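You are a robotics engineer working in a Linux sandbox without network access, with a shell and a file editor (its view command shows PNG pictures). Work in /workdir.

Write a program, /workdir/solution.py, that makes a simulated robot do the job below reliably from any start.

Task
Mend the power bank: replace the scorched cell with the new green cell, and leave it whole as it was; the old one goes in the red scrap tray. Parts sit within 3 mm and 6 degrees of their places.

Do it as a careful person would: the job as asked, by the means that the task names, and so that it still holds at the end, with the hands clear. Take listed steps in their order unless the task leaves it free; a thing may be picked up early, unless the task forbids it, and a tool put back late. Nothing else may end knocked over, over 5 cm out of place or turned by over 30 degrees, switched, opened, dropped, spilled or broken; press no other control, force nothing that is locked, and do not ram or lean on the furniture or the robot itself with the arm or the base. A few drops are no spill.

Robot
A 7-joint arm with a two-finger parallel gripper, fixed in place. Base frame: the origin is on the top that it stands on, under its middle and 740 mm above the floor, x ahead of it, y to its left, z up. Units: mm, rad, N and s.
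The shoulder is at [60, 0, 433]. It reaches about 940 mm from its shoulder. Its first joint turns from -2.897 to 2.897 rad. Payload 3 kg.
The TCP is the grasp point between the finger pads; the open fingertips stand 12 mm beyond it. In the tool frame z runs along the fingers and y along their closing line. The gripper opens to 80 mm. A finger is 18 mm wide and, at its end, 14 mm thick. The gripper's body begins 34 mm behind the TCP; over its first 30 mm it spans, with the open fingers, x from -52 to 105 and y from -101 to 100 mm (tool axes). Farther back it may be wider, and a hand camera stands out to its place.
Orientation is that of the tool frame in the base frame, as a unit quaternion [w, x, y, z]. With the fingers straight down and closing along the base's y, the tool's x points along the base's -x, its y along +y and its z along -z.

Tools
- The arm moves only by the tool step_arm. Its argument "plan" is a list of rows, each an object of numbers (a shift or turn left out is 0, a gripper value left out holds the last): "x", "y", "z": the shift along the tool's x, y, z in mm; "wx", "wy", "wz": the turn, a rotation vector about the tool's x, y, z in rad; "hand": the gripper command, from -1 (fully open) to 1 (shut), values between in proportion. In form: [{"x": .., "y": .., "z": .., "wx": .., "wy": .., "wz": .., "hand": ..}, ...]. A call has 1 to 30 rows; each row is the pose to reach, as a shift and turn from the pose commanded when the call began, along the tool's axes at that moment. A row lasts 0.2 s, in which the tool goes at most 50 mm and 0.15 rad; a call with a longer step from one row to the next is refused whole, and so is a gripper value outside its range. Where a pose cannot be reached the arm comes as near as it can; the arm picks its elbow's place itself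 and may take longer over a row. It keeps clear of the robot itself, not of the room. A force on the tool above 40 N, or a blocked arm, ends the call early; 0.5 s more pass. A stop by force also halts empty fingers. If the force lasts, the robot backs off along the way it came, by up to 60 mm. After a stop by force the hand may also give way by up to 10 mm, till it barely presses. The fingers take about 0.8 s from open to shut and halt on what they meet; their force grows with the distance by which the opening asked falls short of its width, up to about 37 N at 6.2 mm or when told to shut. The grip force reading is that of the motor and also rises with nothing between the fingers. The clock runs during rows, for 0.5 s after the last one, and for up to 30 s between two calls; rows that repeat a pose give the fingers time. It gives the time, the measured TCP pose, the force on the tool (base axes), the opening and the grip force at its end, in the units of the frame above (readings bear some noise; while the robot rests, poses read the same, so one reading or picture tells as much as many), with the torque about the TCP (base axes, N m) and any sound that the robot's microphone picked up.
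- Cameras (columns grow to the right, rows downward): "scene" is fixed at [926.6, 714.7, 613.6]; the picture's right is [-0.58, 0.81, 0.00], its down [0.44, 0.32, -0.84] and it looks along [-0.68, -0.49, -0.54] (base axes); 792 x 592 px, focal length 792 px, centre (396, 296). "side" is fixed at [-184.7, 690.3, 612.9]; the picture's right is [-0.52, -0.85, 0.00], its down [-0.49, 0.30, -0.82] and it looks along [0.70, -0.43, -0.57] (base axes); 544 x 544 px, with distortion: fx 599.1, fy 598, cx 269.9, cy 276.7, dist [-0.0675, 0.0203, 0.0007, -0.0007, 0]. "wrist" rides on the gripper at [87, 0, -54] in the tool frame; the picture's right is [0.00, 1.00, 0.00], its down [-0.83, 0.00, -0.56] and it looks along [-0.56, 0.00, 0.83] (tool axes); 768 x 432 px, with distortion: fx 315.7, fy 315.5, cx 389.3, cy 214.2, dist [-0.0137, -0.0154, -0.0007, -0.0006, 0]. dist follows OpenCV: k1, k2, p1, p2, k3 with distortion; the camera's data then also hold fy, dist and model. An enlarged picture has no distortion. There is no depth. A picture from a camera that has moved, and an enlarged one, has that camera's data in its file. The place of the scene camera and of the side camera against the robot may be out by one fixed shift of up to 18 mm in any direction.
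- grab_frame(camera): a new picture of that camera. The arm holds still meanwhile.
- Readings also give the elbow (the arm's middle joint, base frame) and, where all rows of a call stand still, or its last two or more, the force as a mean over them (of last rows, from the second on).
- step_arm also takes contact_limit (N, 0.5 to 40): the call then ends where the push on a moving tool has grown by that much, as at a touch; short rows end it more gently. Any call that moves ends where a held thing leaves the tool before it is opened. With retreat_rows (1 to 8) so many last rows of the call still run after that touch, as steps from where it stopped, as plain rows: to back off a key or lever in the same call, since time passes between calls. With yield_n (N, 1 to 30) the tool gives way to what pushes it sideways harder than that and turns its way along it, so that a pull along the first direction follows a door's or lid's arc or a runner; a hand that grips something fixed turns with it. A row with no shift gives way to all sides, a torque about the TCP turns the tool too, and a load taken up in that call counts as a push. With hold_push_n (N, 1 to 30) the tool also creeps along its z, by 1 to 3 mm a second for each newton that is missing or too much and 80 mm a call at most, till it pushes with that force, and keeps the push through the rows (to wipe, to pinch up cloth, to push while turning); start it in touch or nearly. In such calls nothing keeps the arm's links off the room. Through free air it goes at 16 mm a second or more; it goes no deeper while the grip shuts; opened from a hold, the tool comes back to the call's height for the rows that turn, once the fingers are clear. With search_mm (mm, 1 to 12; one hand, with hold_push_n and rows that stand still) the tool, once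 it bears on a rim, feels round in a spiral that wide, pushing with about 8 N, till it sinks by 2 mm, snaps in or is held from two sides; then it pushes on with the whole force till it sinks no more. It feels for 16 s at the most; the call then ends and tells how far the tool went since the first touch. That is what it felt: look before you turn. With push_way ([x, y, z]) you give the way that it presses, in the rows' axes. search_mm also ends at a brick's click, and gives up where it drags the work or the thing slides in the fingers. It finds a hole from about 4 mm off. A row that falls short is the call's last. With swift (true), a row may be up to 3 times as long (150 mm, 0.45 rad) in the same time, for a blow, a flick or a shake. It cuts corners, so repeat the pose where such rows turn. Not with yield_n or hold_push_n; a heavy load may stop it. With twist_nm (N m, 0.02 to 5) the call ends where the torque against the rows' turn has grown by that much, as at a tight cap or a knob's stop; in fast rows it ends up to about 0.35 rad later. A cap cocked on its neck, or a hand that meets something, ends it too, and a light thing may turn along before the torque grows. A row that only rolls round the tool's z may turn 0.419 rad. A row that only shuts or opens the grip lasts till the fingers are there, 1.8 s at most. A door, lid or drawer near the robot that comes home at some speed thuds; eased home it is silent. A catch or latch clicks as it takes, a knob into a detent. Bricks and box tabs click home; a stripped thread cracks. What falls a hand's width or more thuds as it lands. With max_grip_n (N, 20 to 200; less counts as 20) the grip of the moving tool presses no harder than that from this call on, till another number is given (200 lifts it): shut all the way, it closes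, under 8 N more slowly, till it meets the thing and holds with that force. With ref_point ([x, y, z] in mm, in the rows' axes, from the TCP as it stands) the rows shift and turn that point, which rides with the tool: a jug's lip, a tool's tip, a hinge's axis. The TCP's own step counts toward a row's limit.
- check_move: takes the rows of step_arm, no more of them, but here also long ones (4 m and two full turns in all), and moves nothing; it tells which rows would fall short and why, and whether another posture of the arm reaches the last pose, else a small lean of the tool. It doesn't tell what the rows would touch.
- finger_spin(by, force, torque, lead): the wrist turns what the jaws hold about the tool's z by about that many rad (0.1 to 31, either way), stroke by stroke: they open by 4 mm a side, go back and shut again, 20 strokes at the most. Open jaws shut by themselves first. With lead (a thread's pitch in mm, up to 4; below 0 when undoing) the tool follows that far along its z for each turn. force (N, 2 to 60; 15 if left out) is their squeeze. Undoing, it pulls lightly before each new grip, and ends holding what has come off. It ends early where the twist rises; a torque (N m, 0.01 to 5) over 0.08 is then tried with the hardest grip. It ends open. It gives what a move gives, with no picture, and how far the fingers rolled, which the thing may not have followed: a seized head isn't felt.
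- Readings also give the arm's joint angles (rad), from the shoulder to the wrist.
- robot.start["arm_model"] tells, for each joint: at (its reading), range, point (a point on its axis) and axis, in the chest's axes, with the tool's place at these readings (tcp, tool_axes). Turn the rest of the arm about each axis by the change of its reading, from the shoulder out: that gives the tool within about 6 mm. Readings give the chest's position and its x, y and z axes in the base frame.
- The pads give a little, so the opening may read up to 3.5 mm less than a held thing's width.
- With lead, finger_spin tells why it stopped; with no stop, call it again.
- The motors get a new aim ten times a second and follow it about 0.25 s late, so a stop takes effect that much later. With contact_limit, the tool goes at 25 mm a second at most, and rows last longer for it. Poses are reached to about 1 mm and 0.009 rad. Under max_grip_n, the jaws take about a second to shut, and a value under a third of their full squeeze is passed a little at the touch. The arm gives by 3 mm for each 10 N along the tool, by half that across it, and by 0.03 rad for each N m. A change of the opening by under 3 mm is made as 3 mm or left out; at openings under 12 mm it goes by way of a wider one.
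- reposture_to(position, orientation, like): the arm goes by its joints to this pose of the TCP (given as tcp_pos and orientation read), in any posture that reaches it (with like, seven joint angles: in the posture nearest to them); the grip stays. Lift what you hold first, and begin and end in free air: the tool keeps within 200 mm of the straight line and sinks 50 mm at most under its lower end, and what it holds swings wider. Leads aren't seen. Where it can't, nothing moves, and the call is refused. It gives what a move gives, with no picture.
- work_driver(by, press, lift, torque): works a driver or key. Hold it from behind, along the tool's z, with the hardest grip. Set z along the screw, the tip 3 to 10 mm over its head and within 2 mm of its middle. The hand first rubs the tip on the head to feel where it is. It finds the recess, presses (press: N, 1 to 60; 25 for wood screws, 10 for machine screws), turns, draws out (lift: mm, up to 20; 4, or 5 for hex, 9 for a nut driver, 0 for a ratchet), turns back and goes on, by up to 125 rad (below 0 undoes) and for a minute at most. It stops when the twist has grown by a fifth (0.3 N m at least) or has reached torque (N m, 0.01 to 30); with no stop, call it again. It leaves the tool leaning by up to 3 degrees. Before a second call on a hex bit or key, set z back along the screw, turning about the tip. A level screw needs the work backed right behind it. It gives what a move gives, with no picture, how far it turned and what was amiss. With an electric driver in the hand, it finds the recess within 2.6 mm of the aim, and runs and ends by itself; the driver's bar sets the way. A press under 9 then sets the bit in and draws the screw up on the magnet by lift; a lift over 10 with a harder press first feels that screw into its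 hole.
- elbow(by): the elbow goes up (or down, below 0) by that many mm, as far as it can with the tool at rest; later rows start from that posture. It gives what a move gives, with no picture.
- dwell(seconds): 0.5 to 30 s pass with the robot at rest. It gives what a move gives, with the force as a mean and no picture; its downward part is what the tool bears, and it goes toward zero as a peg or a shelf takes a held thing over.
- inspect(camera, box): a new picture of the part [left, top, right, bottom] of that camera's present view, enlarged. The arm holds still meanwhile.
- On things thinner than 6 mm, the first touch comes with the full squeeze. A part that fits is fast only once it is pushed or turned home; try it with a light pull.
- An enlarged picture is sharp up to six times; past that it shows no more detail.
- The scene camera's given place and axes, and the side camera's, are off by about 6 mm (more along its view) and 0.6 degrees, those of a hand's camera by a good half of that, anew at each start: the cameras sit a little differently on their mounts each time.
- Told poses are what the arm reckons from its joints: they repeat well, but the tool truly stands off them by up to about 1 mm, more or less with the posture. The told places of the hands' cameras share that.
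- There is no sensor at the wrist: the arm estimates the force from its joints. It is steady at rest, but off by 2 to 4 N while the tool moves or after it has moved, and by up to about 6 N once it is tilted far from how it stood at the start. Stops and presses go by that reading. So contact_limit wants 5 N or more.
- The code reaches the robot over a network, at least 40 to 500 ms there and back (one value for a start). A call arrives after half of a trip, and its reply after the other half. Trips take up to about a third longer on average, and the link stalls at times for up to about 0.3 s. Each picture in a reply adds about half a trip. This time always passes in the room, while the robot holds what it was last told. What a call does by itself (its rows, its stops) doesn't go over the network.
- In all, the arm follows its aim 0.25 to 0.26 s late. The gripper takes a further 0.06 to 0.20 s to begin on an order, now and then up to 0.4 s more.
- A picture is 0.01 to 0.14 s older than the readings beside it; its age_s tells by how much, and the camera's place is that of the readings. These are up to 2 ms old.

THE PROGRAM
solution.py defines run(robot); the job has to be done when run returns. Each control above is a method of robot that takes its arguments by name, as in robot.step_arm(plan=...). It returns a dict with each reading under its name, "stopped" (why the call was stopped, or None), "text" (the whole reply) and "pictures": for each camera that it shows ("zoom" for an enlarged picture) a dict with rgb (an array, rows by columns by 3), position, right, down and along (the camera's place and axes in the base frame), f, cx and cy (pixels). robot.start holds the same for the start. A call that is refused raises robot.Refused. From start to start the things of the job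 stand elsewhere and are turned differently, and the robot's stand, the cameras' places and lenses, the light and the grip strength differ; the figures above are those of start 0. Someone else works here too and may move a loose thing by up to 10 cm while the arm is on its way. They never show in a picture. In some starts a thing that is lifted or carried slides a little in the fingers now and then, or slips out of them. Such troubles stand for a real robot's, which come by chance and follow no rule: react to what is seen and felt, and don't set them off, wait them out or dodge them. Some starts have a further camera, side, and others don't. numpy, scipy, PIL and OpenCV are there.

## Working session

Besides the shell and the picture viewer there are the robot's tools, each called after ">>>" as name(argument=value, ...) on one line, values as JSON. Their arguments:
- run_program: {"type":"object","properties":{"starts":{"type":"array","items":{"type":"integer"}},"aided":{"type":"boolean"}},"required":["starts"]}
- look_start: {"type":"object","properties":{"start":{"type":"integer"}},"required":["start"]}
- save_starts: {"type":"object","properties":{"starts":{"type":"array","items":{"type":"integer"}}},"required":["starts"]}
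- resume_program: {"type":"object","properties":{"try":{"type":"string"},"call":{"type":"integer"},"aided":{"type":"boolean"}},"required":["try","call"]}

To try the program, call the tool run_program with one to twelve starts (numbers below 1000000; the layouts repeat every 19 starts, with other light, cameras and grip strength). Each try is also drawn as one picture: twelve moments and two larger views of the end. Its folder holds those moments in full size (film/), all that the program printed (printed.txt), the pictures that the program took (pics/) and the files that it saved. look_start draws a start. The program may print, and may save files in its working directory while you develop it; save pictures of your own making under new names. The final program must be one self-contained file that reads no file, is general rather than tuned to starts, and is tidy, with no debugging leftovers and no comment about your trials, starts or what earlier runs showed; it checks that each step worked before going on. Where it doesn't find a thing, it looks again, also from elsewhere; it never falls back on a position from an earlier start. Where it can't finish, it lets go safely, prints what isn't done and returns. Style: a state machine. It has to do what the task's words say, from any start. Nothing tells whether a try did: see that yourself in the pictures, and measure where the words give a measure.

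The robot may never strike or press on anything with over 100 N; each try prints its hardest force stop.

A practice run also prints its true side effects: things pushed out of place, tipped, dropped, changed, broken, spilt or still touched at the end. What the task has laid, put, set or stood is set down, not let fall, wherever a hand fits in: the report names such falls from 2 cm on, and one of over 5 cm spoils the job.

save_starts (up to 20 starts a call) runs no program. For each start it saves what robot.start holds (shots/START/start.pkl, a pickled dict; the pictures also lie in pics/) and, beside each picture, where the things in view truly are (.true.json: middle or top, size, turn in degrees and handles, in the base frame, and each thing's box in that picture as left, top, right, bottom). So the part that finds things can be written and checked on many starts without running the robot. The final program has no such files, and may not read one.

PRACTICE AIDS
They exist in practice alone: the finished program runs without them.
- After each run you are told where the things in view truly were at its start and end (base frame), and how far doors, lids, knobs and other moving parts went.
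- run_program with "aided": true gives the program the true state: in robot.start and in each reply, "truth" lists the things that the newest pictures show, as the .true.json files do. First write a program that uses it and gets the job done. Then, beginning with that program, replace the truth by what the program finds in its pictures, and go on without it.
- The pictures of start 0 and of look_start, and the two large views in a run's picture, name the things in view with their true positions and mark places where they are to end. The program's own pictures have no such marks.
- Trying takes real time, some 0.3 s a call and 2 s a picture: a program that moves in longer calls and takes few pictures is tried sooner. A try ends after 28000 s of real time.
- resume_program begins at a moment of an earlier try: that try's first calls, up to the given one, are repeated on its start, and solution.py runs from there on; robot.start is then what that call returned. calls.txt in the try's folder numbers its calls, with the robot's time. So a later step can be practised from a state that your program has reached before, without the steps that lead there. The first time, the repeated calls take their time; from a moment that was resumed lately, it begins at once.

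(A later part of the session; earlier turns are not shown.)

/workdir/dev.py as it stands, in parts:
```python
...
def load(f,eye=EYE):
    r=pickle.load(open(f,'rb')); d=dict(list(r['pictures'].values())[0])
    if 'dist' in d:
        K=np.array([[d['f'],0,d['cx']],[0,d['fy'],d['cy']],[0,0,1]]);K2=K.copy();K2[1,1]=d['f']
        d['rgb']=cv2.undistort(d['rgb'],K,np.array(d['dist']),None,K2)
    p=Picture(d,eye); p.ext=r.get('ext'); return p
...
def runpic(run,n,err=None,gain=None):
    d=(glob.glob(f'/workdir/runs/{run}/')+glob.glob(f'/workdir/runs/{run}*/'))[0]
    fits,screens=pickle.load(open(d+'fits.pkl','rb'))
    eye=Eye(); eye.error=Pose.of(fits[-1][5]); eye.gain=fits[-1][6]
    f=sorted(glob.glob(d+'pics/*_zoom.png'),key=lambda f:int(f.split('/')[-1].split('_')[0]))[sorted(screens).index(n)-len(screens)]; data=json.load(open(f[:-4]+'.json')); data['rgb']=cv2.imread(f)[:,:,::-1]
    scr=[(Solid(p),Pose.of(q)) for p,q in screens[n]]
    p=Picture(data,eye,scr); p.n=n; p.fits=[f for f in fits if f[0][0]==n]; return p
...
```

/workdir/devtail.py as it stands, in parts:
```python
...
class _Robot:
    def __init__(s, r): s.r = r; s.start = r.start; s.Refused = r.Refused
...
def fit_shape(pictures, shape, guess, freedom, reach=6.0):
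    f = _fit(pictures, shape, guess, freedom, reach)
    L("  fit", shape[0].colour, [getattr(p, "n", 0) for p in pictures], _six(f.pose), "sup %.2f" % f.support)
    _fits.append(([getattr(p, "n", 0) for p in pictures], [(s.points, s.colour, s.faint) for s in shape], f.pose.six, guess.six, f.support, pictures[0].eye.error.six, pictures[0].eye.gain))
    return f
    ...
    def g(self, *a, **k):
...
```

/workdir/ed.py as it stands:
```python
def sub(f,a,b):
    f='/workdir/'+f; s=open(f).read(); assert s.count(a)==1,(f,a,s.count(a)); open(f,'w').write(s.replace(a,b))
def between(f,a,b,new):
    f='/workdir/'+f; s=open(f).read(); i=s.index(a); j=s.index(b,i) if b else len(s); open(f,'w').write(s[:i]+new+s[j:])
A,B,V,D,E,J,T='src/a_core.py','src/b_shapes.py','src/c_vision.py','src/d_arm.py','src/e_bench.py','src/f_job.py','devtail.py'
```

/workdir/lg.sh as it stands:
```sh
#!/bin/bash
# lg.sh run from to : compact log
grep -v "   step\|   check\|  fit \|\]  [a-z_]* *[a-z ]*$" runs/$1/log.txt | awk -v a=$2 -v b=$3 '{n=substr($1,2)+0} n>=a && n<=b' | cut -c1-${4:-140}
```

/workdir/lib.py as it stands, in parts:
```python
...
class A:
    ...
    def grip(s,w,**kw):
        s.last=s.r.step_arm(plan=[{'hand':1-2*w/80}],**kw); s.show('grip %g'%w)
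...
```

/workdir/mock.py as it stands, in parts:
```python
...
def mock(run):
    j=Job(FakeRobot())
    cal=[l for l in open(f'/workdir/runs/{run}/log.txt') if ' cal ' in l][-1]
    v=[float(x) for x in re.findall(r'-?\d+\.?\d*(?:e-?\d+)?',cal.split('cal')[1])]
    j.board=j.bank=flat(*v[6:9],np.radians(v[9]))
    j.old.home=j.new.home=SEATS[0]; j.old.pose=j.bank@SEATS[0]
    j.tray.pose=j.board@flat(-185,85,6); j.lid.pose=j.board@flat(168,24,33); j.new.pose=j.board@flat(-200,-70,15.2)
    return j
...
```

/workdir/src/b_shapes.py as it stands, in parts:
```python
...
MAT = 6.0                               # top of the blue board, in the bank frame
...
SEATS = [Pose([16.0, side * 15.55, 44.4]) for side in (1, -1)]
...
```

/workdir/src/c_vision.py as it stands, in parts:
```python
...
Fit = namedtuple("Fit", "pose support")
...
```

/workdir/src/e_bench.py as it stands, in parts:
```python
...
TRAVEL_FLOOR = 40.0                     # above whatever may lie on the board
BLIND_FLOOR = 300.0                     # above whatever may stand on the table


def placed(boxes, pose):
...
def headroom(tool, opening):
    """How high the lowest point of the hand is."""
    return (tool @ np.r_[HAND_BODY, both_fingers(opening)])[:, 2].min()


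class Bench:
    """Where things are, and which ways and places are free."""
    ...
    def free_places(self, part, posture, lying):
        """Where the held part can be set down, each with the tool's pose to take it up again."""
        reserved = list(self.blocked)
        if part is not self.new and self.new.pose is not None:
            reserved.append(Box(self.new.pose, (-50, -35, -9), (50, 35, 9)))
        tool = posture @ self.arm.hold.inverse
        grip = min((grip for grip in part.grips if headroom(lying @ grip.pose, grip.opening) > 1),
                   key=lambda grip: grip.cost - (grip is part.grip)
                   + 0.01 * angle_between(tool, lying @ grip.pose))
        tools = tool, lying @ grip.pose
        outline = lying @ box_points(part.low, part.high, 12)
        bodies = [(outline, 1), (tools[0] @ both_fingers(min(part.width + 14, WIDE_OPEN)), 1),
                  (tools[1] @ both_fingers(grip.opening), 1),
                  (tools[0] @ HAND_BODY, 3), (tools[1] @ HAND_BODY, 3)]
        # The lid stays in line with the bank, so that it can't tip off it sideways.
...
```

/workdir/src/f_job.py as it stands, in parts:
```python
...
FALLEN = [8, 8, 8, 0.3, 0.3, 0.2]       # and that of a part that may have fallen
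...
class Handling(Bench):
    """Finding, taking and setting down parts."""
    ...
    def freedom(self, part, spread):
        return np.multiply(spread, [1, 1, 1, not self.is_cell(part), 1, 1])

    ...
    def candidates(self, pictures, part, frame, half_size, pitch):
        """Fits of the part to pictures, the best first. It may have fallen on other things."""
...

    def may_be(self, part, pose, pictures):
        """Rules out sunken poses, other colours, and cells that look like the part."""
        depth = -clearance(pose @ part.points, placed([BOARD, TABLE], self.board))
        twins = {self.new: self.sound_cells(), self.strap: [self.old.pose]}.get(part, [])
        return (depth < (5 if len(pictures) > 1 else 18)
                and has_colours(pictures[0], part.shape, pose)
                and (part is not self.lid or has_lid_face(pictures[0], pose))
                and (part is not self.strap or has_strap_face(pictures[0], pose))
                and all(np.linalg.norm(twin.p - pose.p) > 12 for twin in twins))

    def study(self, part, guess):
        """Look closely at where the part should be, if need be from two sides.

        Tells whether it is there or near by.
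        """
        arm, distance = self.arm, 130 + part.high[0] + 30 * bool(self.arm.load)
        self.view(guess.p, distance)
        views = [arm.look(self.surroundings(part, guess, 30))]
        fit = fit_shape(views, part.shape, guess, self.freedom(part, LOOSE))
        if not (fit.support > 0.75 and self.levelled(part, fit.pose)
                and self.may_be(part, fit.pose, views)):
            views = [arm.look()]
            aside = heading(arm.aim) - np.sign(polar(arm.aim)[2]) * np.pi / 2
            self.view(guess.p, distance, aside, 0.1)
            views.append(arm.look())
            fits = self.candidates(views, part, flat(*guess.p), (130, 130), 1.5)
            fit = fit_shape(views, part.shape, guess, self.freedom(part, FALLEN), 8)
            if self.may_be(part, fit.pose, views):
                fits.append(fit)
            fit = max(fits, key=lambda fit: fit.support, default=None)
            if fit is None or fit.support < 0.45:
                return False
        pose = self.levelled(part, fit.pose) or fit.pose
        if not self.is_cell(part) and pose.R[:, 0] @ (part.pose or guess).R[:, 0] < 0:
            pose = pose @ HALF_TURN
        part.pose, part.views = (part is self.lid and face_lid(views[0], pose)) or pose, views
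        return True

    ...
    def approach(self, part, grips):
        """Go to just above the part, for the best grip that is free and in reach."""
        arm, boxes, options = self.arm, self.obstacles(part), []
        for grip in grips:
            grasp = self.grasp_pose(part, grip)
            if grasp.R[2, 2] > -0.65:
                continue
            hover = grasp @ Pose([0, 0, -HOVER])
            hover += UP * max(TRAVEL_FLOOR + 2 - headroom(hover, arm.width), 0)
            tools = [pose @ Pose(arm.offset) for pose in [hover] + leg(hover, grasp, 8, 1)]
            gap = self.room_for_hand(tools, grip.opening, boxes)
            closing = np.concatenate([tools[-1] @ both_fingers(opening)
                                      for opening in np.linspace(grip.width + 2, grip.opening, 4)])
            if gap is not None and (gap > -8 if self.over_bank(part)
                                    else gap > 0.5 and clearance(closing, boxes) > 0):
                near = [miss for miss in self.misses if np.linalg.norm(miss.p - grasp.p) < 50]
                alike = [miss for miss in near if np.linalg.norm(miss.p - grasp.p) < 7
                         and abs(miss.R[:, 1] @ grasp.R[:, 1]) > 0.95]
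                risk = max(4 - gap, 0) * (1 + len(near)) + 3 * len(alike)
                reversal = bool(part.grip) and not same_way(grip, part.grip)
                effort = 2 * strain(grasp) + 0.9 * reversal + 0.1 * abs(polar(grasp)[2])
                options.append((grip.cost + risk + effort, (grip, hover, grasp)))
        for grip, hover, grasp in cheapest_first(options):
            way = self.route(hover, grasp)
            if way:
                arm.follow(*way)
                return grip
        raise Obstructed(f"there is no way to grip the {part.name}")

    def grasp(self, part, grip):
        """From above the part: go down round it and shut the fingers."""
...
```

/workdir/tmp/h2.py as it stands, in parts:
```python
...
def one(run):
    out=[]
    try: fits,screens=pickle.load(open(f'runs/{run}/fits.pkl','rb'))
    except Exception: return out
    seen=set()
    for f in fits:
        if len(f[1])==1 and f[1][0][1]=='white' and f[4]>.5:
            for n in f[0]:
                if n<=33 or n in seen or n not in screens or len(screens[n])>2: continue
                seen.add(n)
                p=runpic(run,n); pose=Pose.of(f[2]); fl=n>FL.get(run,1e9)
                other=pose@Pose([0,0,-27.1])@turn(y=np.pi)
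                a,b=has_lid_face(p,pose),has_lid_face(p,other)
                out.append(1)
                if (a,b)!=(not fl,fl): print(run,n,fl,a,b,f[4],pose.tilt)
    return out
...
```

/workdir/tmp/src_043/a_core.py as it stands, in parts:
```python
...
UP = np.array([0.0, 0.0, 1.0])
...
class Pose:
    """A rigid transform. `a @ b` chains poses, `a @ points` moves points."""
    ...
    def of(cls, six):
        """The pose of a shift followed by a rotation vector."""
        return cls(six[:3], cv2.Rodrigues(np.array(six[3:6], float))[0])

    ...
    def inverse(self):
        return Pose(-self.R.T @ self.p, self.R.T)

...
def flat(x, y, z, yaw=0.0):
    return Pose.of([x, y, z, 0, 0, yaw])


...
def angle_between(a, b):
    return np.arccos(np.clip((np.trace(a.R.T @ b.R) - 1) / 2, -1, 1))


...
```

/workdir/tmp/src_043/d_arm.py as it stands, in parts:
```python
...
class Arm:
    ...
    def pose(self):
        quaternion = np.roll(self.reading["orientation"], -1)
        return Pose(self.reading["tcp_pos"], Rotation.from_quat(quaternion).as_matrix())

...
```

>>> run_program(starts=[33,47,28,31], aided=true)

```text
start 33: the program ran to its end; ended at 357 s after 339 calls; force stops 1, the hardest at 40 N; side effects: none; picture: runs/045_start33/film.png
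truly, at the start (base frame, mm): green cell middle [244.0, 615.0, 15.0], turned 120.0 degrees; power bank lid middle [230.0, 375.0, 49.0], turned 90.0 degrees; red scrap tray top [315.0, 560.0, 10.0], turned 90.0 degrees; clamped power bank middle [230.0, 375.0, 29.0], turned 90.0 degrees
truly, at the end (base frame, mm): green cell middle [253.0, 357.0, 45.0], turned 95.0 degrees; power bank lid middle [237.0, 372.0, 49.0], turned 95.0 degrees; scorched cell middle [313.0, 559.0, 19.0], turned 90.0 degrees; red scrap tray top [315.0, 560.0, 10.0], turned 90.0 degrees; clamped power bank middle [237.0, 372.0, 29.0], turned 95.0 degrees; blue job board middle [215.0, 375.0, 9.0], turned 90.0 degrees; scrap tray middle [315.0, 560.0, 19.0], turned 90.0 degrees; power bank leaflet middle [-64.0, 483.0, 133.0], turned 93.0 degrees
While taking off the lid: the lid has left the fingers.
While taking off the lid: the lid has left the fingers.
While telling which cell is scorched: the vise was not where it was expected.
While taking off the strap: the strap is not where it was expected.
While taking off the strap: the fingers met something on the way to the strap.
The power bank is mended and the scorched cell is in the scrap tray.

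start 47: the program ran to its end; ended at 311 s after 285 calls; force stops 0; side effects: none; picture: runs/045_start47/film.png
truly, at the start (base frame, mm): green cell middle [373.0, 320.0, 15.0], turned -88.0 degrees; power bank lid middle [475.0, 280.0, 49.0], turned -180.0 degrees; red scrap tray top [240.0, 288.0, 10.0], turned -87.0 degrees; scrap tray middle [240.0, 288.0, 19.0], turned -87.0 degrees
truly, at the end (base frame, mm): green cell middle [491.0, 295.0, 45.0], turned 180.0 degrees; power bank lid middle [475.0, 280.0, 49.0], turned 180.0 degrees; scorched cell middle [243.0, 287.0, 19.0], turned -87.0 degrees; red scrap tray top [240.0, 288.0, 10.0], turned -87.0 degrees; clamped power bank middle [475.0, 280.0, 29.0], turned 180.0 degrees; blue job board middle [475.0, 265.0, 9.0], turned -180.0 degrees; scrap tray middle [240.0, 288.0, 19.0], turned -87.0 degrees; power bank leaflet middle [446.0, -37.0, 133.0], turned -172.0 degrees
While taking off the lid: the lid has left the fingers.
While putting in the new cell: the new cell has to be gripped anew.
The power bank is mended and the scorched cell is in the scrap tray.

start 28: the program ran to its end; ended at 302 s after 243 calls; force stops 0; side effects: none; picture: runs/045_start28/film.png
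truly, at the start (base frame, mm): green cell middle [373.0, 320.0, 15.0], turned -88.0 degrees; power bank lid middle [475.0, 280.0, 49.0], turned -180.0 degrees; red scrap tray top [240.0, 288.0, 10.0], turned -87.0 degrees; scrap tray middle [240.0, 288.0, 19.0], turned -87.0 degrees; clamped power bank middle [475.0, 280.0, 29.0], turned -180.0 degrees; blue job board middle [475.0, 265.0, 9.0], turned -180.0 degrees; power bank leaflet middle [446.0, -37.0, 133.0], turned -172.0 degrees
truly, at the end (base frame, mm): green cell middle [491.0, 265.0, 45.0], turned -180.0 degrees; green cell middle [491.0, 295.0, 45.0], turned 180.0 degrees; cell strap middle [506.0, 280.0, 53.0], turned -180.0 degrees; power bank lid middle [543.0, 390.0, 20.0], turned 164.0 degrees; scorched cell middle [243.0, 287.0, 19.0], turned -87.0 degrees; red scrap tray top [240.0, 288.0, 10.0], turned -87.0 degrees; clamped power bank middle [475.0, 280.0, 29.0], turned -180.0 degrees; blue job board middle [475.0, 265.0, 9.0], turned -180.0 degrees; scrap tray middle [240.0, 288.0, 19.0], turned -87.0 degrees
While taking off the lid: the lid has left the fingers.
While putting in the new cell: the new cell has to be gripped anew.
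While putting the lid back: there is no place for the lid.
While putting the lid back: there is no place for the lid.
While putting the lid back: there is no place for the lid.
While putting the lid back: there is no place for the lid.
While putting the lid back: there is no place for the lid.
While putting the lid back: there is no place for the lid.
While putting the lid back: there is no place for the lid.
While putting the lid back: there is no place for the lid.
While putting the lid back: there is no place for the lid.
While putting the lid back: there is no place for the lid.
While putting the lid back: there is no place for the lid.
While putting the lid back: there is no place for the lid.
While putting the lid back: there is no place for the lid.
While putting the lid back: there is no place for the lid.
Not done: putting the lid back; checking the result

start 31: the program ran to its end; ended at 1016 s after 731 calls; force stops 0; side effects: none; picture: runs/045_start31/film.png
truly, at the start (base frame, mm): green cell middle [187.0, 266.0, 15.0], turned -28.0 degrees; power bank lid middle [425.0, 280.0, 49.0], turned -180.0 degrees; red scrap tray top [240.0, 365.0, 10.0], turned -180.0 degrees; clamped power bank middle [425.0, 280.0, 29.0], turned -180.0 degrees; blue job board middle [425.0, 265.0, 9.0], turned -180.0 degrees; power bank leaflet middle [505.0, -23.0, 133.0], turned 175.0 degrees; scrap tray middle [240.0, 365.0, 19.0], turned -180.0 degrees
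truly, at the end (base frame, mm): green cell middle [441.0, 265.0, 45.0], turned -180.0 degrees; green cell middle [442.0, 296.0, 45.0], turned -180.0 degrees; cell strap middle [456.0, 280.0, 53.0], turned -179.0 degrees; power bank lid middle [581.0, 304.0, 20.0], turned -90.0 degrees; scorched cell middle [239.0, 362.0, 19.0], turned -180.0 degrees; red scrap tray top [240.0, 365.0, 10.0], turned -180.0 degrees; clamped power bank middle [425.0, 280.0, 29.0], turned -180.0 degrees; blue job board middle [425.0, 265.0, 9.0], turned -180.0 degrees; scrap tray middle [240.0, 365.0, 19.0], turned -180.0 degrees; power bank leaflet middle [505.0, -23.0, 133.0], turned 175.0 degrees
While taking off the lid: the lid has left the fingers.
While putting in the new cell: the new cell has left the fingers.
While putting the lid back: there is no way to grip the lid.
While putting the lid back: the lid has to be gripped anew.
While putting the lid back: the lid has to be gripped anew.
While putting the lid back: the lid has to be gripped anew.
While putting the lid back: the lid has to be gripped anew.
While putting the lid back: the lid has to be gripped anew.
While putting the lid back: the lid has to be gripped anew.
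While putting the lid back: the lid has to be gripped anew.
While putting the lid back: the lid has to be gripped anew.
While putting the lid back: the lid has to be gripped anew.
While putting the lid back: the lid has to be gripped anew.
While putting the lid back: the lid has to be gripped anew.
While putting the lid back: the lid has to be gripped anew.
While putting the lid back: the lid has to be gripped anew.
Not done: putting the lid back; checking the result
```

```bash
cd /workdir && for r in 045_start33 045_start47 045_start28 045_start31; do echo == $r; grep "TRUTH.*lid" runs/$r/log.txt | sed -E "s/^(\[[0-9]+\]).*'power bank lid': (\([^)]*\)).*/\1 \2/" | head -14 | tr '\n' ' '; echo; done; ./lg.sh 045_start28 200 243 | grep -v TRUTH | head -20;  ./lg.sh 045_start31 250 420 | grep -v TRUTH | head -40
```

```text
== 045_start33
[4] ([230.0, 375.0, 49.0], 90.0, 0) [48] ([230.0, 375.0, 50.0], 90.0, 0) [74] ([230.0, 375.0, 68.0], 90.0, 0) [80] ([257.0, 337.0, 50.0], 80.0, 34) [112] ([257.0, 336.0, 71.0], 78.0, 33) [115] ([253.0, 208.0, 56.0], 89.0, 1) [122] ([254.0, 208.0, 20.0], 90.0, 0) [318] ([254.0, 207.0, 58.0], 90.0, 0) [321] ([236.0, 371.0, 82.0], 95.0, 0) [329] ([237.0, 372.0, 49.0], 95.0, 0) 
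== 045_start47
[4] ([475.0, 280.0, 49.0], -180.0, 0) [45] ([475.0, 280.0, 82.0], -180.0, 0) [52] ([508.0, 306.0, 52.0], 174.0, 43) [84] ([508.0, 307.0, 73.0], 174.0, 43) [87] ([643.0, 304.0, 55.0], -180.0, 0) [94] ([643.0, 304.0, 20.0], 180.0, 0) [264] ([643.0, 304.0, 57.0], 180.0, 0) [267] ([475.0, 281.0, 82.0], -180.0, 0) [268] ([475.0, 280.0, 82.0], 180.0, 0) [275] ([475.0, 280.0, 49.0], 180.0, 0) 
== 045_start28
[4] ([475.0, 280.0, 49.0], -180.0, 0) [45] ([475.0, 280.0, 82.0], -180.0, 0) [52] ([521.0, 397.0, 20.0], 165.0, 180) [234] ([521.0, 397.0, 58.0], 164.0, 180) 
== 045_start31
[4] ([425.0, 280.0, 49.0], -180.0, 0) [45] ([425.0, 279.0, 82.0], -180.0, 0) [52] ([451.0, 366.0, 20.0], -180.0, 180) [369] ([450.0, 366.0, 58.0], -180.0, 180) [373] ([579.0, 302.0, 58.0], -90.0, 180) [383] ([581.0, 304.0, 20.0], -90.0, 180) [399] ([580.0, 304.0, 59.0], -89.0, 180) [402] ([581.0, 304.0, 58.0], -90.0, 180) [412] ([581.0, 305.0, 20.0], -90.0, 180) [428] ([579.0, 305.0, 59.0], -90.0, 180) [431] ([581.0, 305.0, 58.0], -90.0, 180) [441] ([581.0, 304.0, 20.0], -90.0, 180) [457] ([580.0, 304.0, 60.0], -89.0, 180) [460] ([581.0, 305.0, 58.0], -90.0, 180) 
[201]   hold [-0.55 -0.7   3.84] [-1.24  0.93  0.68]
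[204]   hold [-0.79 -0.32  4.11] [-1.53  0.78  0.49]
[204]   carry -> True [30.74, -0.42, 60.02, 0.14, 0.5, 0.13]
[215]   found strap [30.88, 0.53, 60.02, 0.0, 0.0, 0.38]
[215] FIT_LID
[222]   found lid [45.48, 116.77, 5.49, -179.89, 0.02, -15.36]
[224]   grip [ 35.    0.  -20.   -1.2  -0.    2.9] [58.6  72.   14.14]
[234]   hold [ 9.99 -0.6  40.97] [-179.22  -44.63   -0.41]
[234] SETBACK there is no place for the lid
[235] FIT_LID
[235] SETBACK there is no place for the lid
[236] FIT_LID
[236] SETBACK there is no place for the lid
[237] FIT_LID
[237] SETBACK there is no place for the lid
[238] FIT_LID
[238] SETBACK there is no place for the lid
[238] FIT_LID
[238] SETBACK there is no place for the lid
[238] FIT_LID
[251]   grip [-4.    1.01  8.38  3.02  0.    0.  ] [17.   25.    0.59]
[261]   hold [ 4.54 -0.95 10.07] [   0.     -0.28 -179.85]
[265]   hold [ 2.82  0.89 12.09] [   0.      2.18 -179.7 ]
[265]   carry -> True [16.57, 15.15, 44.4, -22.0, 0.0, 0.05]
[271] INSERT_NEW_CELL
[274]   found new cell [16.91, 15.01, 44.4, 0.0, 0.0, 0.11]
[277]   cells_match -> False
[280]   grip [-4.    3.48  8.62 -0.    3.08 -0.6 ] [17.  22.5  1.5]
[289]   hold [-3.17 -0.68 10.51] [0.   0.06 0.26]
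[292]   hold [-3.09 -0.96 10.55] [0.   0.07 0.3 ]
[292]   carry -> True [16.57, 15.15, 44.4, -22.0, 0.0, 0.05]
[298] INSERT_NEW_CELL
[301]   found new cell [16.54, 15.62, 44.4, 0.0, 0.0, 0.03]
[304]   cells_match -> True
[304] FIT_STRAP
[307]   found strap [144.74, 47.5, 21.7, 0.0, 0.0, -0.02]
[309]   grip [0.   0.   3.6  0.   3.14 0.  ] [47. 60.  0.]
[319]   hold [-1.06 -0.93  4.85] [-1.36  0.43  0.3 ]
[322]   hold [-0.54 -1.26  5.72] [-1.4   0.64  0.26]
[322]   carry -> True [30.41, -0.32, 60.74, 0.16, 0.78, 0.21]
[333]   found strap [31.1, -0.16, 60.74, 0.0, 0.0, 0.72]
[333] FIT_LID
[340]   found lid [25.65, 86.52, 5.33, -178.66, -0.13, 0.25]
[340] SETBACK there is no way to grip the lid
[347]   found lid [25.87, 86.67, 5.03, -179.69, -0.15, 0.27]
[350]   found scrap tray [-185.37, 84.81, 6.0, 0.0, 0.0, 0.04]
[350] FIT_LID
[357]   found lid [25.59, 86.5, 5.44, 179.48, -0.01, 0.32]
[359]   grip [  0.     0.   -28.1   -0.    -0.     3.14] [58.6  74.   21.38]
[369]   hold [-0.02 -0.83 30.57] [179.42   0.11  -0.12]
[373]   hold [ 1.    0.47 29.85] [179.94  -0.69   0.34]
[373]   carry -> True [156.0, 24.0, 6.0, 180.0, 0.0, 90.0]
[379] SETBACK the lid has to be gripped anew
[380] FIT_LID
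[387]   found lid [156.6, 23.97, 5.32, -179.43, 0.31, 90.4]
[389]   grip [ 35.    0.  -20.   -1.2  -0.    2.9] [58.6  72.   14.14]
[399]   hold [11.13 -0.2  41.7 ] [-178.7   -45.35   -1.17]
[402]   hold [11.   -0.26 41.33] [-178.59  -45.42   -1.24]
[402]   carry -> True [156.0, 24.0, 6.0, 180.0, 0.0, 90.0]
[408] SETBACK the lid has to be gripped anew
```

```bash
cd /workdir && grep -n "force\|stopp" runs/045_start33/log.txt | cut -c1-260 | head; ./lg.sh 045_start33 45 120 | cut -c1-200| head -30
```

```text
47:[45]    step 2  t 52.0 [230.2, 374.5, 84.8] F [0.3, 2.2, -0.9] T [-0.23, 0.04, -0.03] w 35.9 ['stopped in row 2: the held thing left the tool; the commanded pose is now the measured one'] Q [1.011, 0.503, 0.051, 2.585, -0.386, 0.061, -0.133] E [176.0, 192.0
236:[118]    step 10 {'contact_limit': 5} t 131.5 [254.5, 248.5, 23.5] F [0.6, 3.3, -1.1] T [-0.34, 0.15, 0.01] w 58.9 ["stopped in row 6: the force on the tool changed by as much as was asked; the commanded pose now lies on the row's line, as far along as the
298:[154]    step 5 {'contact_limit': 7} t 159.0 [239.7, 340.4, 66.8] F [0.3, 1.9, -1.0] T [-0.17, 0.07, -0.02] w 59.9 ["stopped in row 5: the force on the tool changed by as much as was asked; the commanded pose now lies on the row's line, as far along as the
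379:[199]    step 10 {'contact_limit': 5} t 206.1 [279.7, 480.5, 28.4] F [0.6, 2.1, -0.8] T [-0.17, 0.03, 0.17] w 47.0 ["stopped in row 7: the force on the tool changed by as much as was asked; the commanded pose now lies on the row's line, as far along as the
400:[212]    step 12 {'contact_limit': 5} t 219.2 [262.8, 361.5, 64.3] F [1.4, -0.1, -0.2] T [0.04, 0.26, 0.03] w 0.0 ["stopped in row 8: the force on the tool changed by as much as was asked; the commanded pose now lies on the row's line, as far along as the 
431:[229]    step 10 {'contact_limit': 5} t 239.7 [317.2, 562.3, 28.6] F [-0.7, 2.2, 0.9] T [-0.31, 0.0, 0.06] w 16.7 ["stopped in row 8: the force on the tool changed by as much as was asked; the commanded pose now lies on the row's line, as far along as the 
482:[258]    step 1  t 272.2 [257.8, 360.6, 54.1] F [0.6, 0.7, 0.4] T [-0.01, 0.09, 0.04] w 25.1 ['stopped in row 1: the force on the tool passed its limit at 40 N (the readings are from after the stop); the commanded pose is now the measured one'] Q [1.033, 0
544:[295]    step 10 {'contact_limit': 7} t 311.1 [240.7, 340.7, 66.5] F [0.4, 0.5, -0.4] T [0.02, 0.08, 0.1] w 47.2 ["stopped in row 8: the force on the tool changed by as much as was asked; the commanded pose now lies on the row's line, as far along as the t
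545:[296]    step 15 {'contact_limit': 24} t 313.8 [240.4, 340.6, 65.0] F [-0.3, 1.0, -0.8] T [-0.09, -0.15, -0.04] w 47.2 ['heard: snap', "stopped in row 10: the force on the tool changed by as much as was asked; the commanded pose now lies on the row's line,
592:[324]    step 18 {'contact_limit': 7} t 343.3 [237.5, 372.5, 54.1] F [0.4, 1.3, -0.6] T [-0.2, 0.21, 0.17] w 58.6 ["stopped in row 16: the force on the tool changed by as much as was asked; the commanded pose now lies on the row's line, as far along as the
[45] SETBACK the lid has left the fingers
[45] REMOVE_LID
[48]    TRUTH {'power bank lid': ([230.0, 375.0, 50.0], 90.0, 0)}
[52]   found lid [20.11, 0.68, 63.81, 1.79, 0.14, -179.72]
[62]   found lid [-10.0, 0.19, 62.92, -2.77, -7.46, 1.61]
[64]   grip [  0.     0.   -10.     3.14   0.     0.  ] [58.6 74.   0. ]
[74]    TRUTH {'power bank lid': ([230.0, 375.0, 68.0], 90.0, 0)}
[74]   hold [ 5.98 -0.26 -9.77] [   2.47    0.16 -179.68]
[75] DROP lid flip [ 22.86 -38.26   0.  ]
[77] SETBACK the lid has left the fingers
[77] REMOVE_LID
[80]    TRUTH {'power bank lid': ([257.0, 337.0, 50.0], 80.0, 34), 'clamped power bank': ([237.0, 372.0, 29.0], 95.0, 0)}
[84]   found lid [39.25, 34.99, 61.96, -33.21, 0.17, -10.02]
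[100]   found lid [38.87, 35.04, 61.22, -33.46, 0.38, -10.04]
[102]   grip [-38.     0.   -10.     3.14   0.     0.  ] [58.6  74.    0.76]
[112]    TRUTH {'power bank lid': ([257.0, 336.0, 71.0], 78.0, 33)}
[112]   hold [42.52  1.07 -9.  ] [  -0.16    1.52 -178.16]
[115]    TRUTH {'cell strap': ([240.0, 341.0, 54.0], 167.0, 0), 'power bank lid': ([253.0, 208.0, 56.0], 89.0, 1), 'scorched cell': ([253.0,
[115]   hold [41.34  1.95 -9.34] [  -0.34    0.79 -177.46]
[115]   carry -> True [168.0, 24.0, 33.1, 0.0, 0.0, 0.0]
```

```bash
cd /workdir && awk '{n=substr($1,2)+0} n>=44 && n<=62' runs/045_start33/log.txt | grep -v "   step" | cut -c1-130; awk '{n=substr($1,2)+0} n>=238 && n<=262' runs/045_start33/log.txt | grep -v "fit "| cut -c1-150 | tail -32
```

```text
[45] SETBACK the lid has left the fingers
[45]  back_off
[45]  unwind
[45] REMOVE_LID
[45]  find lid
[45]  study lid
[48]    TRUTH {'power bank lid': ([230.0, 375.0, 50.0], 90.0, 0)}
[48]   fit white [48] [3.6, -3.71, 93.37, -0.27, -0.85, 0.13] sup 0.78
[52]   fit white [49, 52] [-2.81, 5.09, 83.34, -0.54, -0.73, -179.92] sup 0.43
[52]   fit white [49, 52] [-3.62, 2.9, 82.88, -7.76, 4.15, -178.57] sup 0.36
[52]   fit white [49, 52] [0.06, 2.27, 84.03, -4.79, -12.58, 178.84] sup 0.34
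[52]   fit white [49, 52] [-3.26, 5.3, 54.14, -179.58, 0.73, 0.08] sup 0.43
[52]   fit white [49, 52] [-2.29, 12.74, 81.57, 30.61, -0.78, -179.92] sup 0.38
[52]   fit white [49, 52] [-3.37, -0.46, 78.89, -23.28, -0.47, -179.95] sup 0.46
[52]   fit white [49, 52] [23.32, -0.41, 78.65, -23.19, -0.41, -179.96] sup 0.29
[52]   fit white [49, 52] [20.11, 0.68, 63.81, 1.79, 0.14, -179.72] sup 0.49
[52]   fit white [49, 52] [22.56, -0.64, 77.97, -22.83, -1.33, 179.55] sup 0.34
[52]   fit white [49, 52] [23.2, 5.48, 54.05, -179.12, 0.48, 0.06] sup 0.23
[52]   fit white [49, 52] [22.94, 9.36, 73.1, 14.01, -0.39, -179.96] sup 0.28
[52]   fit white [49, 52] [23.91, -0.41, 78.65, -23.2, -0.4, -179.97] sup 0.29
[52]   fit white [49, 52] [-18.99, -3.94, 52.7, 10.5, 13.53, -171.43] sup 0.36
[52]   fit white [49, 52] [-18.13, -3.48, 52.42, 13.17, 12.84, -171.92] sup 0.39
[52]   fit white [49, 52] [-14.79, -2.88, 57.12, 4.01, 8.48, -174.64] sup 0.25
[52]   fit white [49, 52] [-11.28, -6.9, 25.56, 173.34, -11.85, 7.5] sup 0.29
[52]   fit white [49, 52] [-19.01, -1.36, 55.41, 15.36, 15.68, -170.05] sup 0.36
[52]   fit white [49, 52] [-11.13, -14.79, 55.62, -24.26, -0.9, 179.86] sup 0.38
[52]   fit white [49, 52] [-56.29, -0.22, 9.6, -6.99, 9.18, 93.11] sup 0.25
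[52]   fit white [49, 52] [-59.28, -7.0, 15.86, -23.3, 6.04, 92.0] sup 0.23
[52]   fit white [49, 52] [-51.86, -12.27, 15.42, 5.99, -14.63, 85.17] sup 0.30
[52]   fit white [49, 52] [-44.32, 10.2, 5.79, -177.19, -5.48, -88.14] sup 0.29
[52]   fit white [49, 52] [-55.73, -1.66, 9.17, -4.3, 6.6, 92.19] sup 0.25
[52]   fit white [49, 52] [-57.06, 6.81, 17.98, -19.27, 10.69, 93.9] sup 0.23
[52]   fit white [49, 52] [-39.8, 15.38, 52.27, 1.57, -7.52, 89.2] sup 0.29
[52]   fit white [49, 52] [-45.4, 17.98, 39.55, -8.02, 10.1, 93.65] sup 0.22
[52]   fit white [49, 52] [-39.58, 15.29, 52.82, 1.85, -8.09, 89.04] sup 0.28
[52]   fit white [49, 52] [-40.36, 19.26, 24.13, 178.38, 7.42, -90.79] sup 0.29
[52]   fit white [49, 52] [-36.36, 18.14, 46.35, 24.19, 4.35, 91.58] sup 0.14
[52]   fit white [49, 52] [-40.09, 15.49, 51.55, 1.16, -6.79, 89.41] sup 0.29
[52]   fit white [49, 52] [-0.34, 0.23, 84.43, 18.8, 4.32, 0.7] sup 0.23
[52]   found lid [20.11, 0.68, 63.81, 1.79, 0.14, -179.72]
[52]  find_bank
[55]   fit not blue [55] [-0.51, 0.26, 0.0, 0.0, 0.0, 0.04] sup 0.90
[55]  find lid
[55]  study lid
[58]   fit white [58] [19.13, 0.06, 63.59, 1.47, -0.11, -179.75] sup 0.57
[62]   fit white [59, 62] [8.99, 4.87, 88.96, 3.73, -9.2, 178.59] sup 0.41
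[62]   fit white [59, 62] [1.61, 6.91, 89.48, 13.66, 17.64, -176.67] sup 0.50
[62]   fit white [59, 62] [6.55, 0.79, 82.7, -16.94, -13.45, 176.88] sup 0.37
[62]   fit white [59, 62] [4.54, 8.21, 57.28, -166.61, 4.81, -0.6] sup 0.41
[62]   fit white [59, 62] [8.87, 3.99, 87.57, 2.01, -8.21, 179.5] sup 0.29
[62]   fit white [59, 62] [8.88, 1.24, 87.37, -19.6, -8.97, 178.03] sup 0.45
[62]   fit white [59, 62] [-10.0, 0.19, 62.92, 2.77, 7.46, -178.39] sup 0.71
[62]   fit white [59, 62] [-10.03, 0.18, 62.85, 2.8, 7.46, -178.38] sup 0.70
[62]   fit white [59, 62] [-5.53, 0.06, 63.99, 0.18, -0.39, -179.82] sup 0.68
[62]   fit white [59, 62] [-5.89, -0.14, 34.74, 179.57, 0.3, 0.2] sup 0.68
[62]   fit white [59, 62] [-7.04, 1.44, 65.01, 10.57, -0.59, -179.9] sup 0.67
[62]   fit white [59, 62] [-6.93, -10.41, 66.0, -37.28, -0.42, -179.8] sup 0.58
[62]   fit white [59, 62] [32.8, 3.07, 91.12, -16.4, -8.49, -179.47] sup 0.34
[62]   fit white [59, 62] [27.24, 2.95, 80.55, -2.6, 1.83, 179.65] sup 0.21
[62]   fit white [59, 62] [32.84, 2.29, 90.04, -18.14, -8.91, -179.81] sup 0.36
[62]   fit white [59, 62] [28.66, 11.39, 63.79, -162.31, 8.5, 0.48] sup 0.35
[62]   fit white [59, 62] [28.13, 5.81, 81.0, 13.75, -0.81, -179.85] sup 0.23
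[62]   fit white [59, 62] [27.81, -3.37, 77.72, -26.83, -0.74, -179.88] sup 0.24
[62]   fit white [59, 62] [-38.77, -14.74, 49.79, 1.83, 1.84, 90.65] sup 0.08
[62]   fit white [59, 62] [-35.45, -3.53, 51.58, 21.33, 28.36, 103.1] sup 0.19
[62]   fit white [59, 62] [-39.28, -15.36, 52.8, -5.2, -0.06, 89.85] sup 0.05
[62]   fit white [59, 62] [-41.56, -13.28, 19.71, 173.46, 7.25, -93.22] sup 0.16
[62]   fit white [59, 62] [-38.27, -7.25, 45.23, 18.63, 21.18, 99.34] sup 0.18
[62]   fit white [59, 62] [-47.08, -17.18, 65.95, -39.22, -3.56, 88.33] sup 0.05
[62]   fit white [59, 62] [-35.2, 12.52, 54.45, 11.11, -17.17, 82.4] sup 0.26
[62]   fit white [59, 62] [-39.68, 19.42, 48.04, 5.12, 12.76, 90.07] sup 0.16
[62]   fit white [59, 62] [-35.22, 14.74, 51.01, 24.18, -16.06, 82.85] sup 0.12
[62]   fit white [59, 62] [-40.32, 21.95, 27.61, 166.61, 17.06, -97.57] sup 0.26
[62]   fit white [59, 62] [-35.36, 15.93, 50.99, 23.77, -14.61, 83.57] sup 0.10
[62]   fit white [59, 62] [-43.8, 22.28, 61.78, -28.35, 3.31, 91.33] sup 0.13
[62]   fit white [59, 62] [12.02, 0.03, 63.99, -0.62, -0.43, -179.81] sup 0.52
[62]   found lid [-10.0, 0.19, 62.92, -2.77, -7.46, 1.61]
[62]  take lid
[62]  approach lid
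[240]  confirm new cell
[241]  grasp new cell
[242]    step 1  t 252.4 [243.4, 618.2, 67.8] F [-0.2, 1.6, -2.9] T [0.04, 0.06, 0.13] w 31.9  Q [1.449, 0.897, -0.166, 1.737, 0.258, 0.531, -0.972] E
[243]    step 2  t 253.4 [243.3, 617.9, 41.4] F [-0.2, 1.1, -0.4] T [-0.07, 0.07, -0.03] w 31.9  Q [1.435, 0.96, -0.15, 1.7, 0.258, 0.503, -0.97] E [1
[244]    step 7 {'contact_limit': 7} t 255.4 [242.9, 617.5, 22.5] F [-0.1, 2.7, -0.7] T [-0.24, 0.11, 0.06] w 31.9  Q [1.426, 1.005, -0.14, 1.672, 0.2
[245]    step 2  t 256.4 [243.0, 617.6, 22.8] F [-0.1, 2.6, -0.8] T [-0.23, 0.12, 0.05] w 31.9  Q [1.426, 1.005, -0.14, 1.674, 0.258, 0.483, -0.969] E
[246]    step 1  t 257.6 [243.0, 617.6, 22.8] F [-0.1, 2.8, -0.5] T [-0.3, 0.09, 0.03] w 17.3  Q [1.426, 1.005, -0.14, 1.674, 0.258, 0.483, -0.969] E 
[247]    step 2  t 258.7 [243.0, 617.6, 22.8] F [-0.2, 2.8, -0.7] T [-0.25, 0.07, 0.07] w 17.3  Q [1.426, 1.005, -0.14, 1.674, 0.258, 0.483, -0.969] E
[248]    step 8  t 260.9 [243.0, 617.6, 34.8] F [-0.2, 2.4, -1.2] T [-0.22, -0.04, 0.04] w 17.3  Q [1.428, 0.976, -0.143, 1.693, 0.253, 0.494, -0.967]
[249]    step 3  t 262.1 [243.2, 617.8, 60.2] F [-0.1, 1.7, -3.4] T [-0.08, 0.05, 0.15] w 17.3  Q [1.454, 0.915, -0.171, 1.728, 0.274, 0.524, -0.981] 
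[249]  measure_hold
[250]    TRUTH {'green cell': ([244.0, 615.0, 53.0], 120.0, 1)}
[250]   hold [3.04 0.57 8.93] [   0.      0.14 -179.92]
[250]  carry
[252]    step 16  t 266.3 [257.8, 359.9, 77.0] F [-0.2, 0.5, -1.7] T [-0.01, 0.01, 0.1] w 17.3  Q [1.054, 0.543, -0.021, 2.407, 0.674, 0.525, -1.271] 
[252]  measure_hold
[253]    TRUTH {'green cell': ([255.0, 356.0, 70.0], 95.0, 23)}
[253]   hold [ 3.54 -0.18  8.93] [   0.      0.   -179.98]
[253]   carry -> True [17.82, 23.42, 44.4, -22.0, 0.0, 5.17]
[253]  sight_bank
[255]    step 2  t 267.8 [257.1, 360.4, 67.6] F [0.3, 0.6, -2.4] T [-0.12, 0.08, 0.19] w 17.3  Q [1.047, 0.571, -0.01, 2.393, 0.684, 0.508, -1.281] E 
[256]    step 10 {'contact_limit': 5} t 270.4 [257.7, 360.6, 53.8] F [0.6, 1.0, -0.8] T [-0.03, 0.02, 0.15] w 17.3  Q [1.033, 0.613, 0.005, 2.372, 0.6
[257]    step 1  t 271.2 [257.6, 360.6, 53.8] F [0.4, 1.1, -0.6] T [-0.01, -0.01, 0.15] w 17.3  Q [1.035, 0.613, 0.005, 2.372, 0.696, 0.487, -1.297] E
[258]    step 1  t 272.2 [257.8, 360.6, 54.1] F [0.6, 0.7, 0.4] T [-0.01, 0.09, 0.04] w 25.1 ['stopped in row 1: the force on the tool passed its limi
[259]    step 3  t 273.4 [274.0, 362.1, 96.0] F [-1.6, -0.1, -1.6] T [0.15, -0.17, -0.06] w 25.1  Q [1.04, 0.499, -0.047, 2.396, 0.614, 0.579, -1.239]
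[259] INSERT_NEW_CELL
[259]  find new cell
[259]  study new cell
[261]    step 6  t 275.3 [250.4, 391.6, 119.3] F [-0.8, 0.6, -3.0] T [-0.23, -0.03, 0.02] w 25.1  Q [1.621, 0.559, -0.405, 2.255, 0.003, 0.824, -0.443
[262]    TRUTH {'green cell': ([253.0, 357.0, 45.0], 95.0, 16)}
[262]   found new cell [17.97, 22.96, 44.4, 0.0, 0.0, 5.12]
[262]  cells_match
```

```bash
cd /workdir && cat > tmp/seeds.py <<'E'
exec(open('dev.py').read())
import os,re,time
class FakeArm: load=None
def cases(prefixes):
    for run in sorted(os.listdir('runs')):
        if run[:3] not in prefixes or not os.path.exists(f'runs/{run}/fits.pkl'): continue
        log=open(f'runs/{run}/log.txt').read().split('\n')
        fits,screens=pickle.load(open(f'runs/{run}/fits.pkl','rb'))
        cal=[f for f in fits if len(f[0])==7]
        if not cal: continue
        board=Pose.of(cal[-1][2]); seen=set()
        for k,f in enumerate(fits):
            if len(f[0])==2 and tuple(f[0]) not in seen and f[0][0]<f[0][1] and k and len(fits[k-1][0])==1 and fits[k-1][0][0]==f[0][0]-1:
                seen.add(tuple(f[0])); name={'white':'lid','orange':'strap','green':'new','brown':'old'}.get(f[1][0][1])
                if not name: continue
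                key={'lid':'power bank lid','strap':'cell strap','new':'green cell','old':'scorched cell'}[name]
                truth=None
                for l in log:
                    if 'TRUTH' in l and int(l[1:l.index(']')])<=f[0][1]:
                        t=eval(l[l.index('{'):]).get(key)
                        if t: truth=t
                old=max((g for g in fits if g[0]==f[0]),key=lambda g:g[4])
                yield run,f[0],name,board,Pose.of(fits[k-1][3]),truth,old
def setup(run,ns,board):
    h=Handling.__new__(Handling); Bench.__init__(h,FakeArm()); h.board=h.bank=board
    return h,[runpic(run,n) for n in ns]
if __name__=='__main__':
    C=list(cases(['%03d'%k for k in range(30,46)]))
    print(Counter(c[2] for c in C))
    for run,ns,name,board,guess,truth,old in C:
        if name=='lid':
            mid=Pose.of(old[2])@[0,0,-13.55]
            e=np.linalg.norm(mid-truth[0]) if truth else -1
            if old[4]<.8 or e>4: print(run,ns,'sup %.2f'%old[4],'err %.1f'%e,'guess',(board.inverse@guess).p.round(0),'truth',truth and ((board.inverse@np.array(truth[0])).round(0),truth[2]))
E
python3 tmp/seeds.py | cut -c1-150 | grep -v "042_start28\|042_start31\|043_start33\|043_start47" | head -50
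```

```text
Counter({'lid': 118, 'strap': 101, 'old': 98, 'new': 41})
035_start1015 [215, 218] sup 0.62 err -1.0 guess [168.  24.  33.] truth None
036_start14 [49, 52] sup 0.43 err 18.7 guess [-0. -0. 96.] truth (array([ 1., -1., 51.]), 0)
037_start5 [264, 267] sup 0.54 err 5.4 guess [169.  23.  33.] truth (array([163.,  82.,  19.]), 0)
042_start33 [49, 52] sup 0.47 err 16.8 guess [-0.  0. 96.] truth (array([-1., -1., 51.]), 0)
042_start33 [59, 62] sup 0.59 err 9.2 guess [-4.  0. 79.] truth (array([-1., -1., 51.]), 0)
042_start33 [93, 96] sup 0.18 err 122.6 guess [64. 30. 97.] truth (array([ 61.,  -7., 157.]), 86)
042_start33 [104, 107] sup 0.49 err 159.1 guess [-112.   58.   52.] truth (array([-149.,   58.,  111.]), 88)
042_start33 [114, 117] sup 0.33 err 126.4 guess [123.  55.  43.] truth (array([ 88.,  54., 101.]), 90)
042_start33 [124, 127] sup 0.34 err 144.1 guess [-191.   -7.   51.] truth (array([-221.,  -25.,  108.]), 90)
042_start33 [134, 137] sup 0.27 err 233.4 guess [105.  40. 101.] truth (array([104.,   5., 158.]), 89)
042_start33 [144, 147] sup 0.33 err 183.9 guess [-1. 27. 90.] truth (array([-36.,  26., 147.]), 89)
042_start33 [151, 154] sup 0.23 err 145.7 guess [64. 30. 97.] truth (array([ 64.,  -6., 155.]), 90)
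042_start33 [162, 165] sup 0.26 err 145.9 guess [-118.   27.   81.] truth (array([-154.,   26.,  139.]), 90)
042_start33 [172, 175] sup 0.30 err 196.0 guess [119.  55.  50.] truth (array([ 84.,  54., 107.]), 90)
042_start33 [182, 187] sup 0.32 err 131.3 guess [265.  62.  49.] truth (array([265.,  97., 106.]), 89)
042_start33 [193, 196] sup 0.30 err 195.3 guess [64. 30. 97.] truth (array([292.,  87.,  19.]), 176)
042_start33 [203, 206] sup 0.30 err 226.4 guess [ 10. 160.  34.] truth (array([292.,  87.,  19.]), 176)
042_start33 [213, 217] sup 0.15 err 516.7 guess [-220. -189.   57.] truth (array([292.,  87.,  19.]), 176)
042_start33 [230, 233] sup 0.38 err 603.8 guess [-180. -171.   54.] truth (array([292.,  87.,  19.]), 176)
042_start33 [237, 240] sup 0.08 err 159.2 guess [64. 30. 97.] truth (array([292.,  87.,  19.]), 176)
042_start33 [248, 251] sup 0.31 err 325.6 guess [  9. 160.  34.] truth (array([292.,  87.,  19.]), 176)
042_start33 [258, 261] sup 0.13 err 522.9 guess [-217. -187.   59.] truth (array([292.,  87.,  19.]), 176)
042_start33 [271, 275] sup 0.36 err 467.5 guess [ -17. -186.   54.] truth (array([292.,  87.,  19.]), 176)
042_start33 [282, 285] sup 0.37 err 598.3 guess [-181. -171.   54.] truth (array([292.,  87.,  19.]), 176)
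042_start33 [289, 292] sup 0.29 err 133.2 guess [64. 30. 97.] truth (array([292.,  87.,  19.]), 176)
042_start33 [300, 303] sup 0.30 err 221.5 guess [ 12. 159.  35.] truth (array([292.,  87.,  19.]), 176)
042_start33 [310, 313] sup 0.15 err 547.0 guess [-254.  -68.   61.] truth (array([292.,  87.,  19.]), 176)
042_start33 [321, 324] sup 0.01 err 79.6 guess [295.  62.  35.] truth (array([292.,  87.,  19.]), 176)
042_start33 [336, 339] sup 0.09 err 158.5 guess [64. 30. 97.] truth (array([292.,  87.,  19.]), 176)
042_start33 [346, 349] sup 0.01 err 404.5 guess [ 11. 159.  35.] truth (array([292.,  87.,  19.]), 176)
042_start33 [356, 360] sup 0.13 err 517.7 guess [-221. -187.   59.] truth (array([292.,  87.,  19.]), 176)
042_start33 [367, 370] sup 0.08 err 93.1 guess [251.  71.  50.] truth (array([292.,  87.,  19.]), 176)
042_start33 [377, 381] sup 0.39 err 475.7 guess [ -22. -186.   51.] truth (array([292.,  87.,  19.]), 176)
042_start33 [388, 391] sup 0.37 err 604.1 guess [-179. -172.   55.] truth (array([292.,  87.,  19.]), 176)
042_start35 [68, 71] sup 0.58 err 2.2 guess [10.  6. 71.] truth (array([ 9.,  4., 58.]), 11)
045_start33 [49, 52] sup 0.49 err 20.8 guess [ 0. -1. 96.] truth (array([-1., -1., 51.]), 0)
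045_start33 [59, 62] sup 0.71 err 7.7 guess [20.  1. 64.] truth (array([-1., -1., 51.]), 0)
```

```bash
cd /workdir && cat > tmp/e.py <<'E'
exec(open('ed.py').read())
between(J,'            fits = self.candidates(views, part, flat(*guess.p), (130, 130), 1.5)','            if fit is None or','''            fits = (self.beneath(views, part, guess)
                    + self.candidates(views, part, flat(*guess.p), (130, 130), 1.5))
            fit = max(fits, key=lambda fit: fit.support, default=None)
''')
sub(J,'''    def may_be(self, part, pose, pictures):''','''    def beneath(self, pictures, part, guess):
        """Fits of the part at the guess and all the way down from there."""
        height = (guess @ part.points)[:, 2].min() - self.board.p[2] - MAT
        fits = [fit_shape(pictures, part.shape, guess + UP * -drop, self.freedom(part, FALLEN), 8)
                for drop in np.arange(0, max(height, 0) + 5, 10)]
        return [fit for fit in fits if self.may_be(part, fit.pose, pictures)]

    def may_be(self, part, pose, pictures):''')
sub(E,'''        grip = min((grip for grip in part.grips if headroom(lying @ grip.pose, grip.opening) > 1),''','''        grip = min((grip for grip in part.grips if (lying @ grip.pose).tilt > STEEP_ENOUGH
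                    and headroom(lying @ grip.pose, grip.opening) > 1),''')
sub(E,'''BLIND_FLOOR = 300.0 ''','''STEEP_ENOUGH = 2.28                     # the least tilt of a hand that takes a part
BLIND_FLOOR = 300.0 ''')
sub(E,'''STEEP_ENOUGH = 2.28                     # the least tilt of a hand that takes a part
BLIND_FLOOR = 300.0                     # above whatever may stand on the table
''','''BLIND_FLOOR = 300.0                     # above whatever may stand on the table
STEEP_ENOUGH = 2.28                     # the least tilt of a hand that takes a part
''')
sub(J,'if grasp.R[2, 2] > -0.65:','if grasp.tilt < STEEP_ENOUGH:')
E
python3 tmp/e.py; cat > tmp/s2.py <<'E'
exec(open('tmp/seeds.py').read().split("if __name__")[0])
from multiprocessing import Pool
C=[c for c in cases(['%03d'%k for k in range(30,46)]) if not (c[0]=='042_start33' and c[1][0]>90)]
def one(k):
    run,ns,name,board,guess,truth,old=C[k]
    h,views=setup(run,ns,board); part=getattr(h,name)
    h.old.pose=board@Pose([0,0,999]); h.new.home=SEATS[0]
    h.sound_cells=lambda:[]
    t=time.process_time()
    b=h.beneath(views,part,guess); tb=time.process_time()-t
    c=h.candidates(views,part,flat(*guess.p),(130,130),1.5)
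    best=lambda f:max(f,key=lambda x:x.support,default=Fit(Pose(),0))
    b,c=best(b),best(c)
    err=lambda f: np.linalg.norm(f.pose@part.middle-truth[0]) if truth else -1
    return run,ns,name,b.support,err(b),np.degrees(b.pose.tilt),c.support,err(c),np.degrees(c.pose.tilt),truth and truth[2],tb,np.linalg.norm(b.pose.p-c.pose.p)+20*angle_between(b.pose,c.pose)*(name in('lid','strap'))%(20*np.pi)
with Pool(2) as P: R=P.map(one,range(len(C)))
pickle.dump(R,open('tmp/s2.pkl','wb'))
print(len(R),np.mean([r[10] for r in R]))
for r in R:
    if r[3]>r[6] and r[3]>.45 and (r[3]-r[6]>.06 or r[4]>r[7]+2): print(r[0],r[1],r[2],'B %.2f %.1f %.0f | C %.2f %.1f %.0f'%r[3:9],r[9])
E
time timeout 570 python3 tmp/s2.py
```

```text
329 0.22842158605470966
036_start11 [95, 98] strap B 0.73 4.5 32 | C 0.72 1.5 11 0
036_start14 [49, 52] lid B 0.93 1.7 0 | C 0.43 18.7 24 0
037_start18 [137, 140] new B 0.97 2.5 1 | C 0.86 131.4 0 0
042_start21 [144, 147] strap B 0.85 2.0 25 | C 0.72 1.9 1 0
042_start26 [122, 125] strap B 0.85 3.2 25 | C 0.71 1.9 6 0
042_start33 [49, 52] lid B 0.90 1.2 1 | C 0.47 16.8 22 0
042_start33 [59, 62] lid B 0.72 4.2 4 | C 0.59 9.2 37 0
042_start35 [68, 71] lid B 0.94 0.9 10 | C 0.58 2.2 9 11
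044_start33 [66, 69] lid B 0.97 1.8 32 | C 0.57 32.5 49 32
045_start28 [63, 66] lid B 1.00 1.1 179 | C 0.09 110.0 32 180
045_start28 [219, 222] lid B 0.90 1.1 180 | C 0.22 77.2 32 180
045_start33 [49, 52] lid B 0.90 1.2 1 | C 0.49 20.8 2 0
real	6m3.948s
user	11m44.665s
sys	0m5.900s
```

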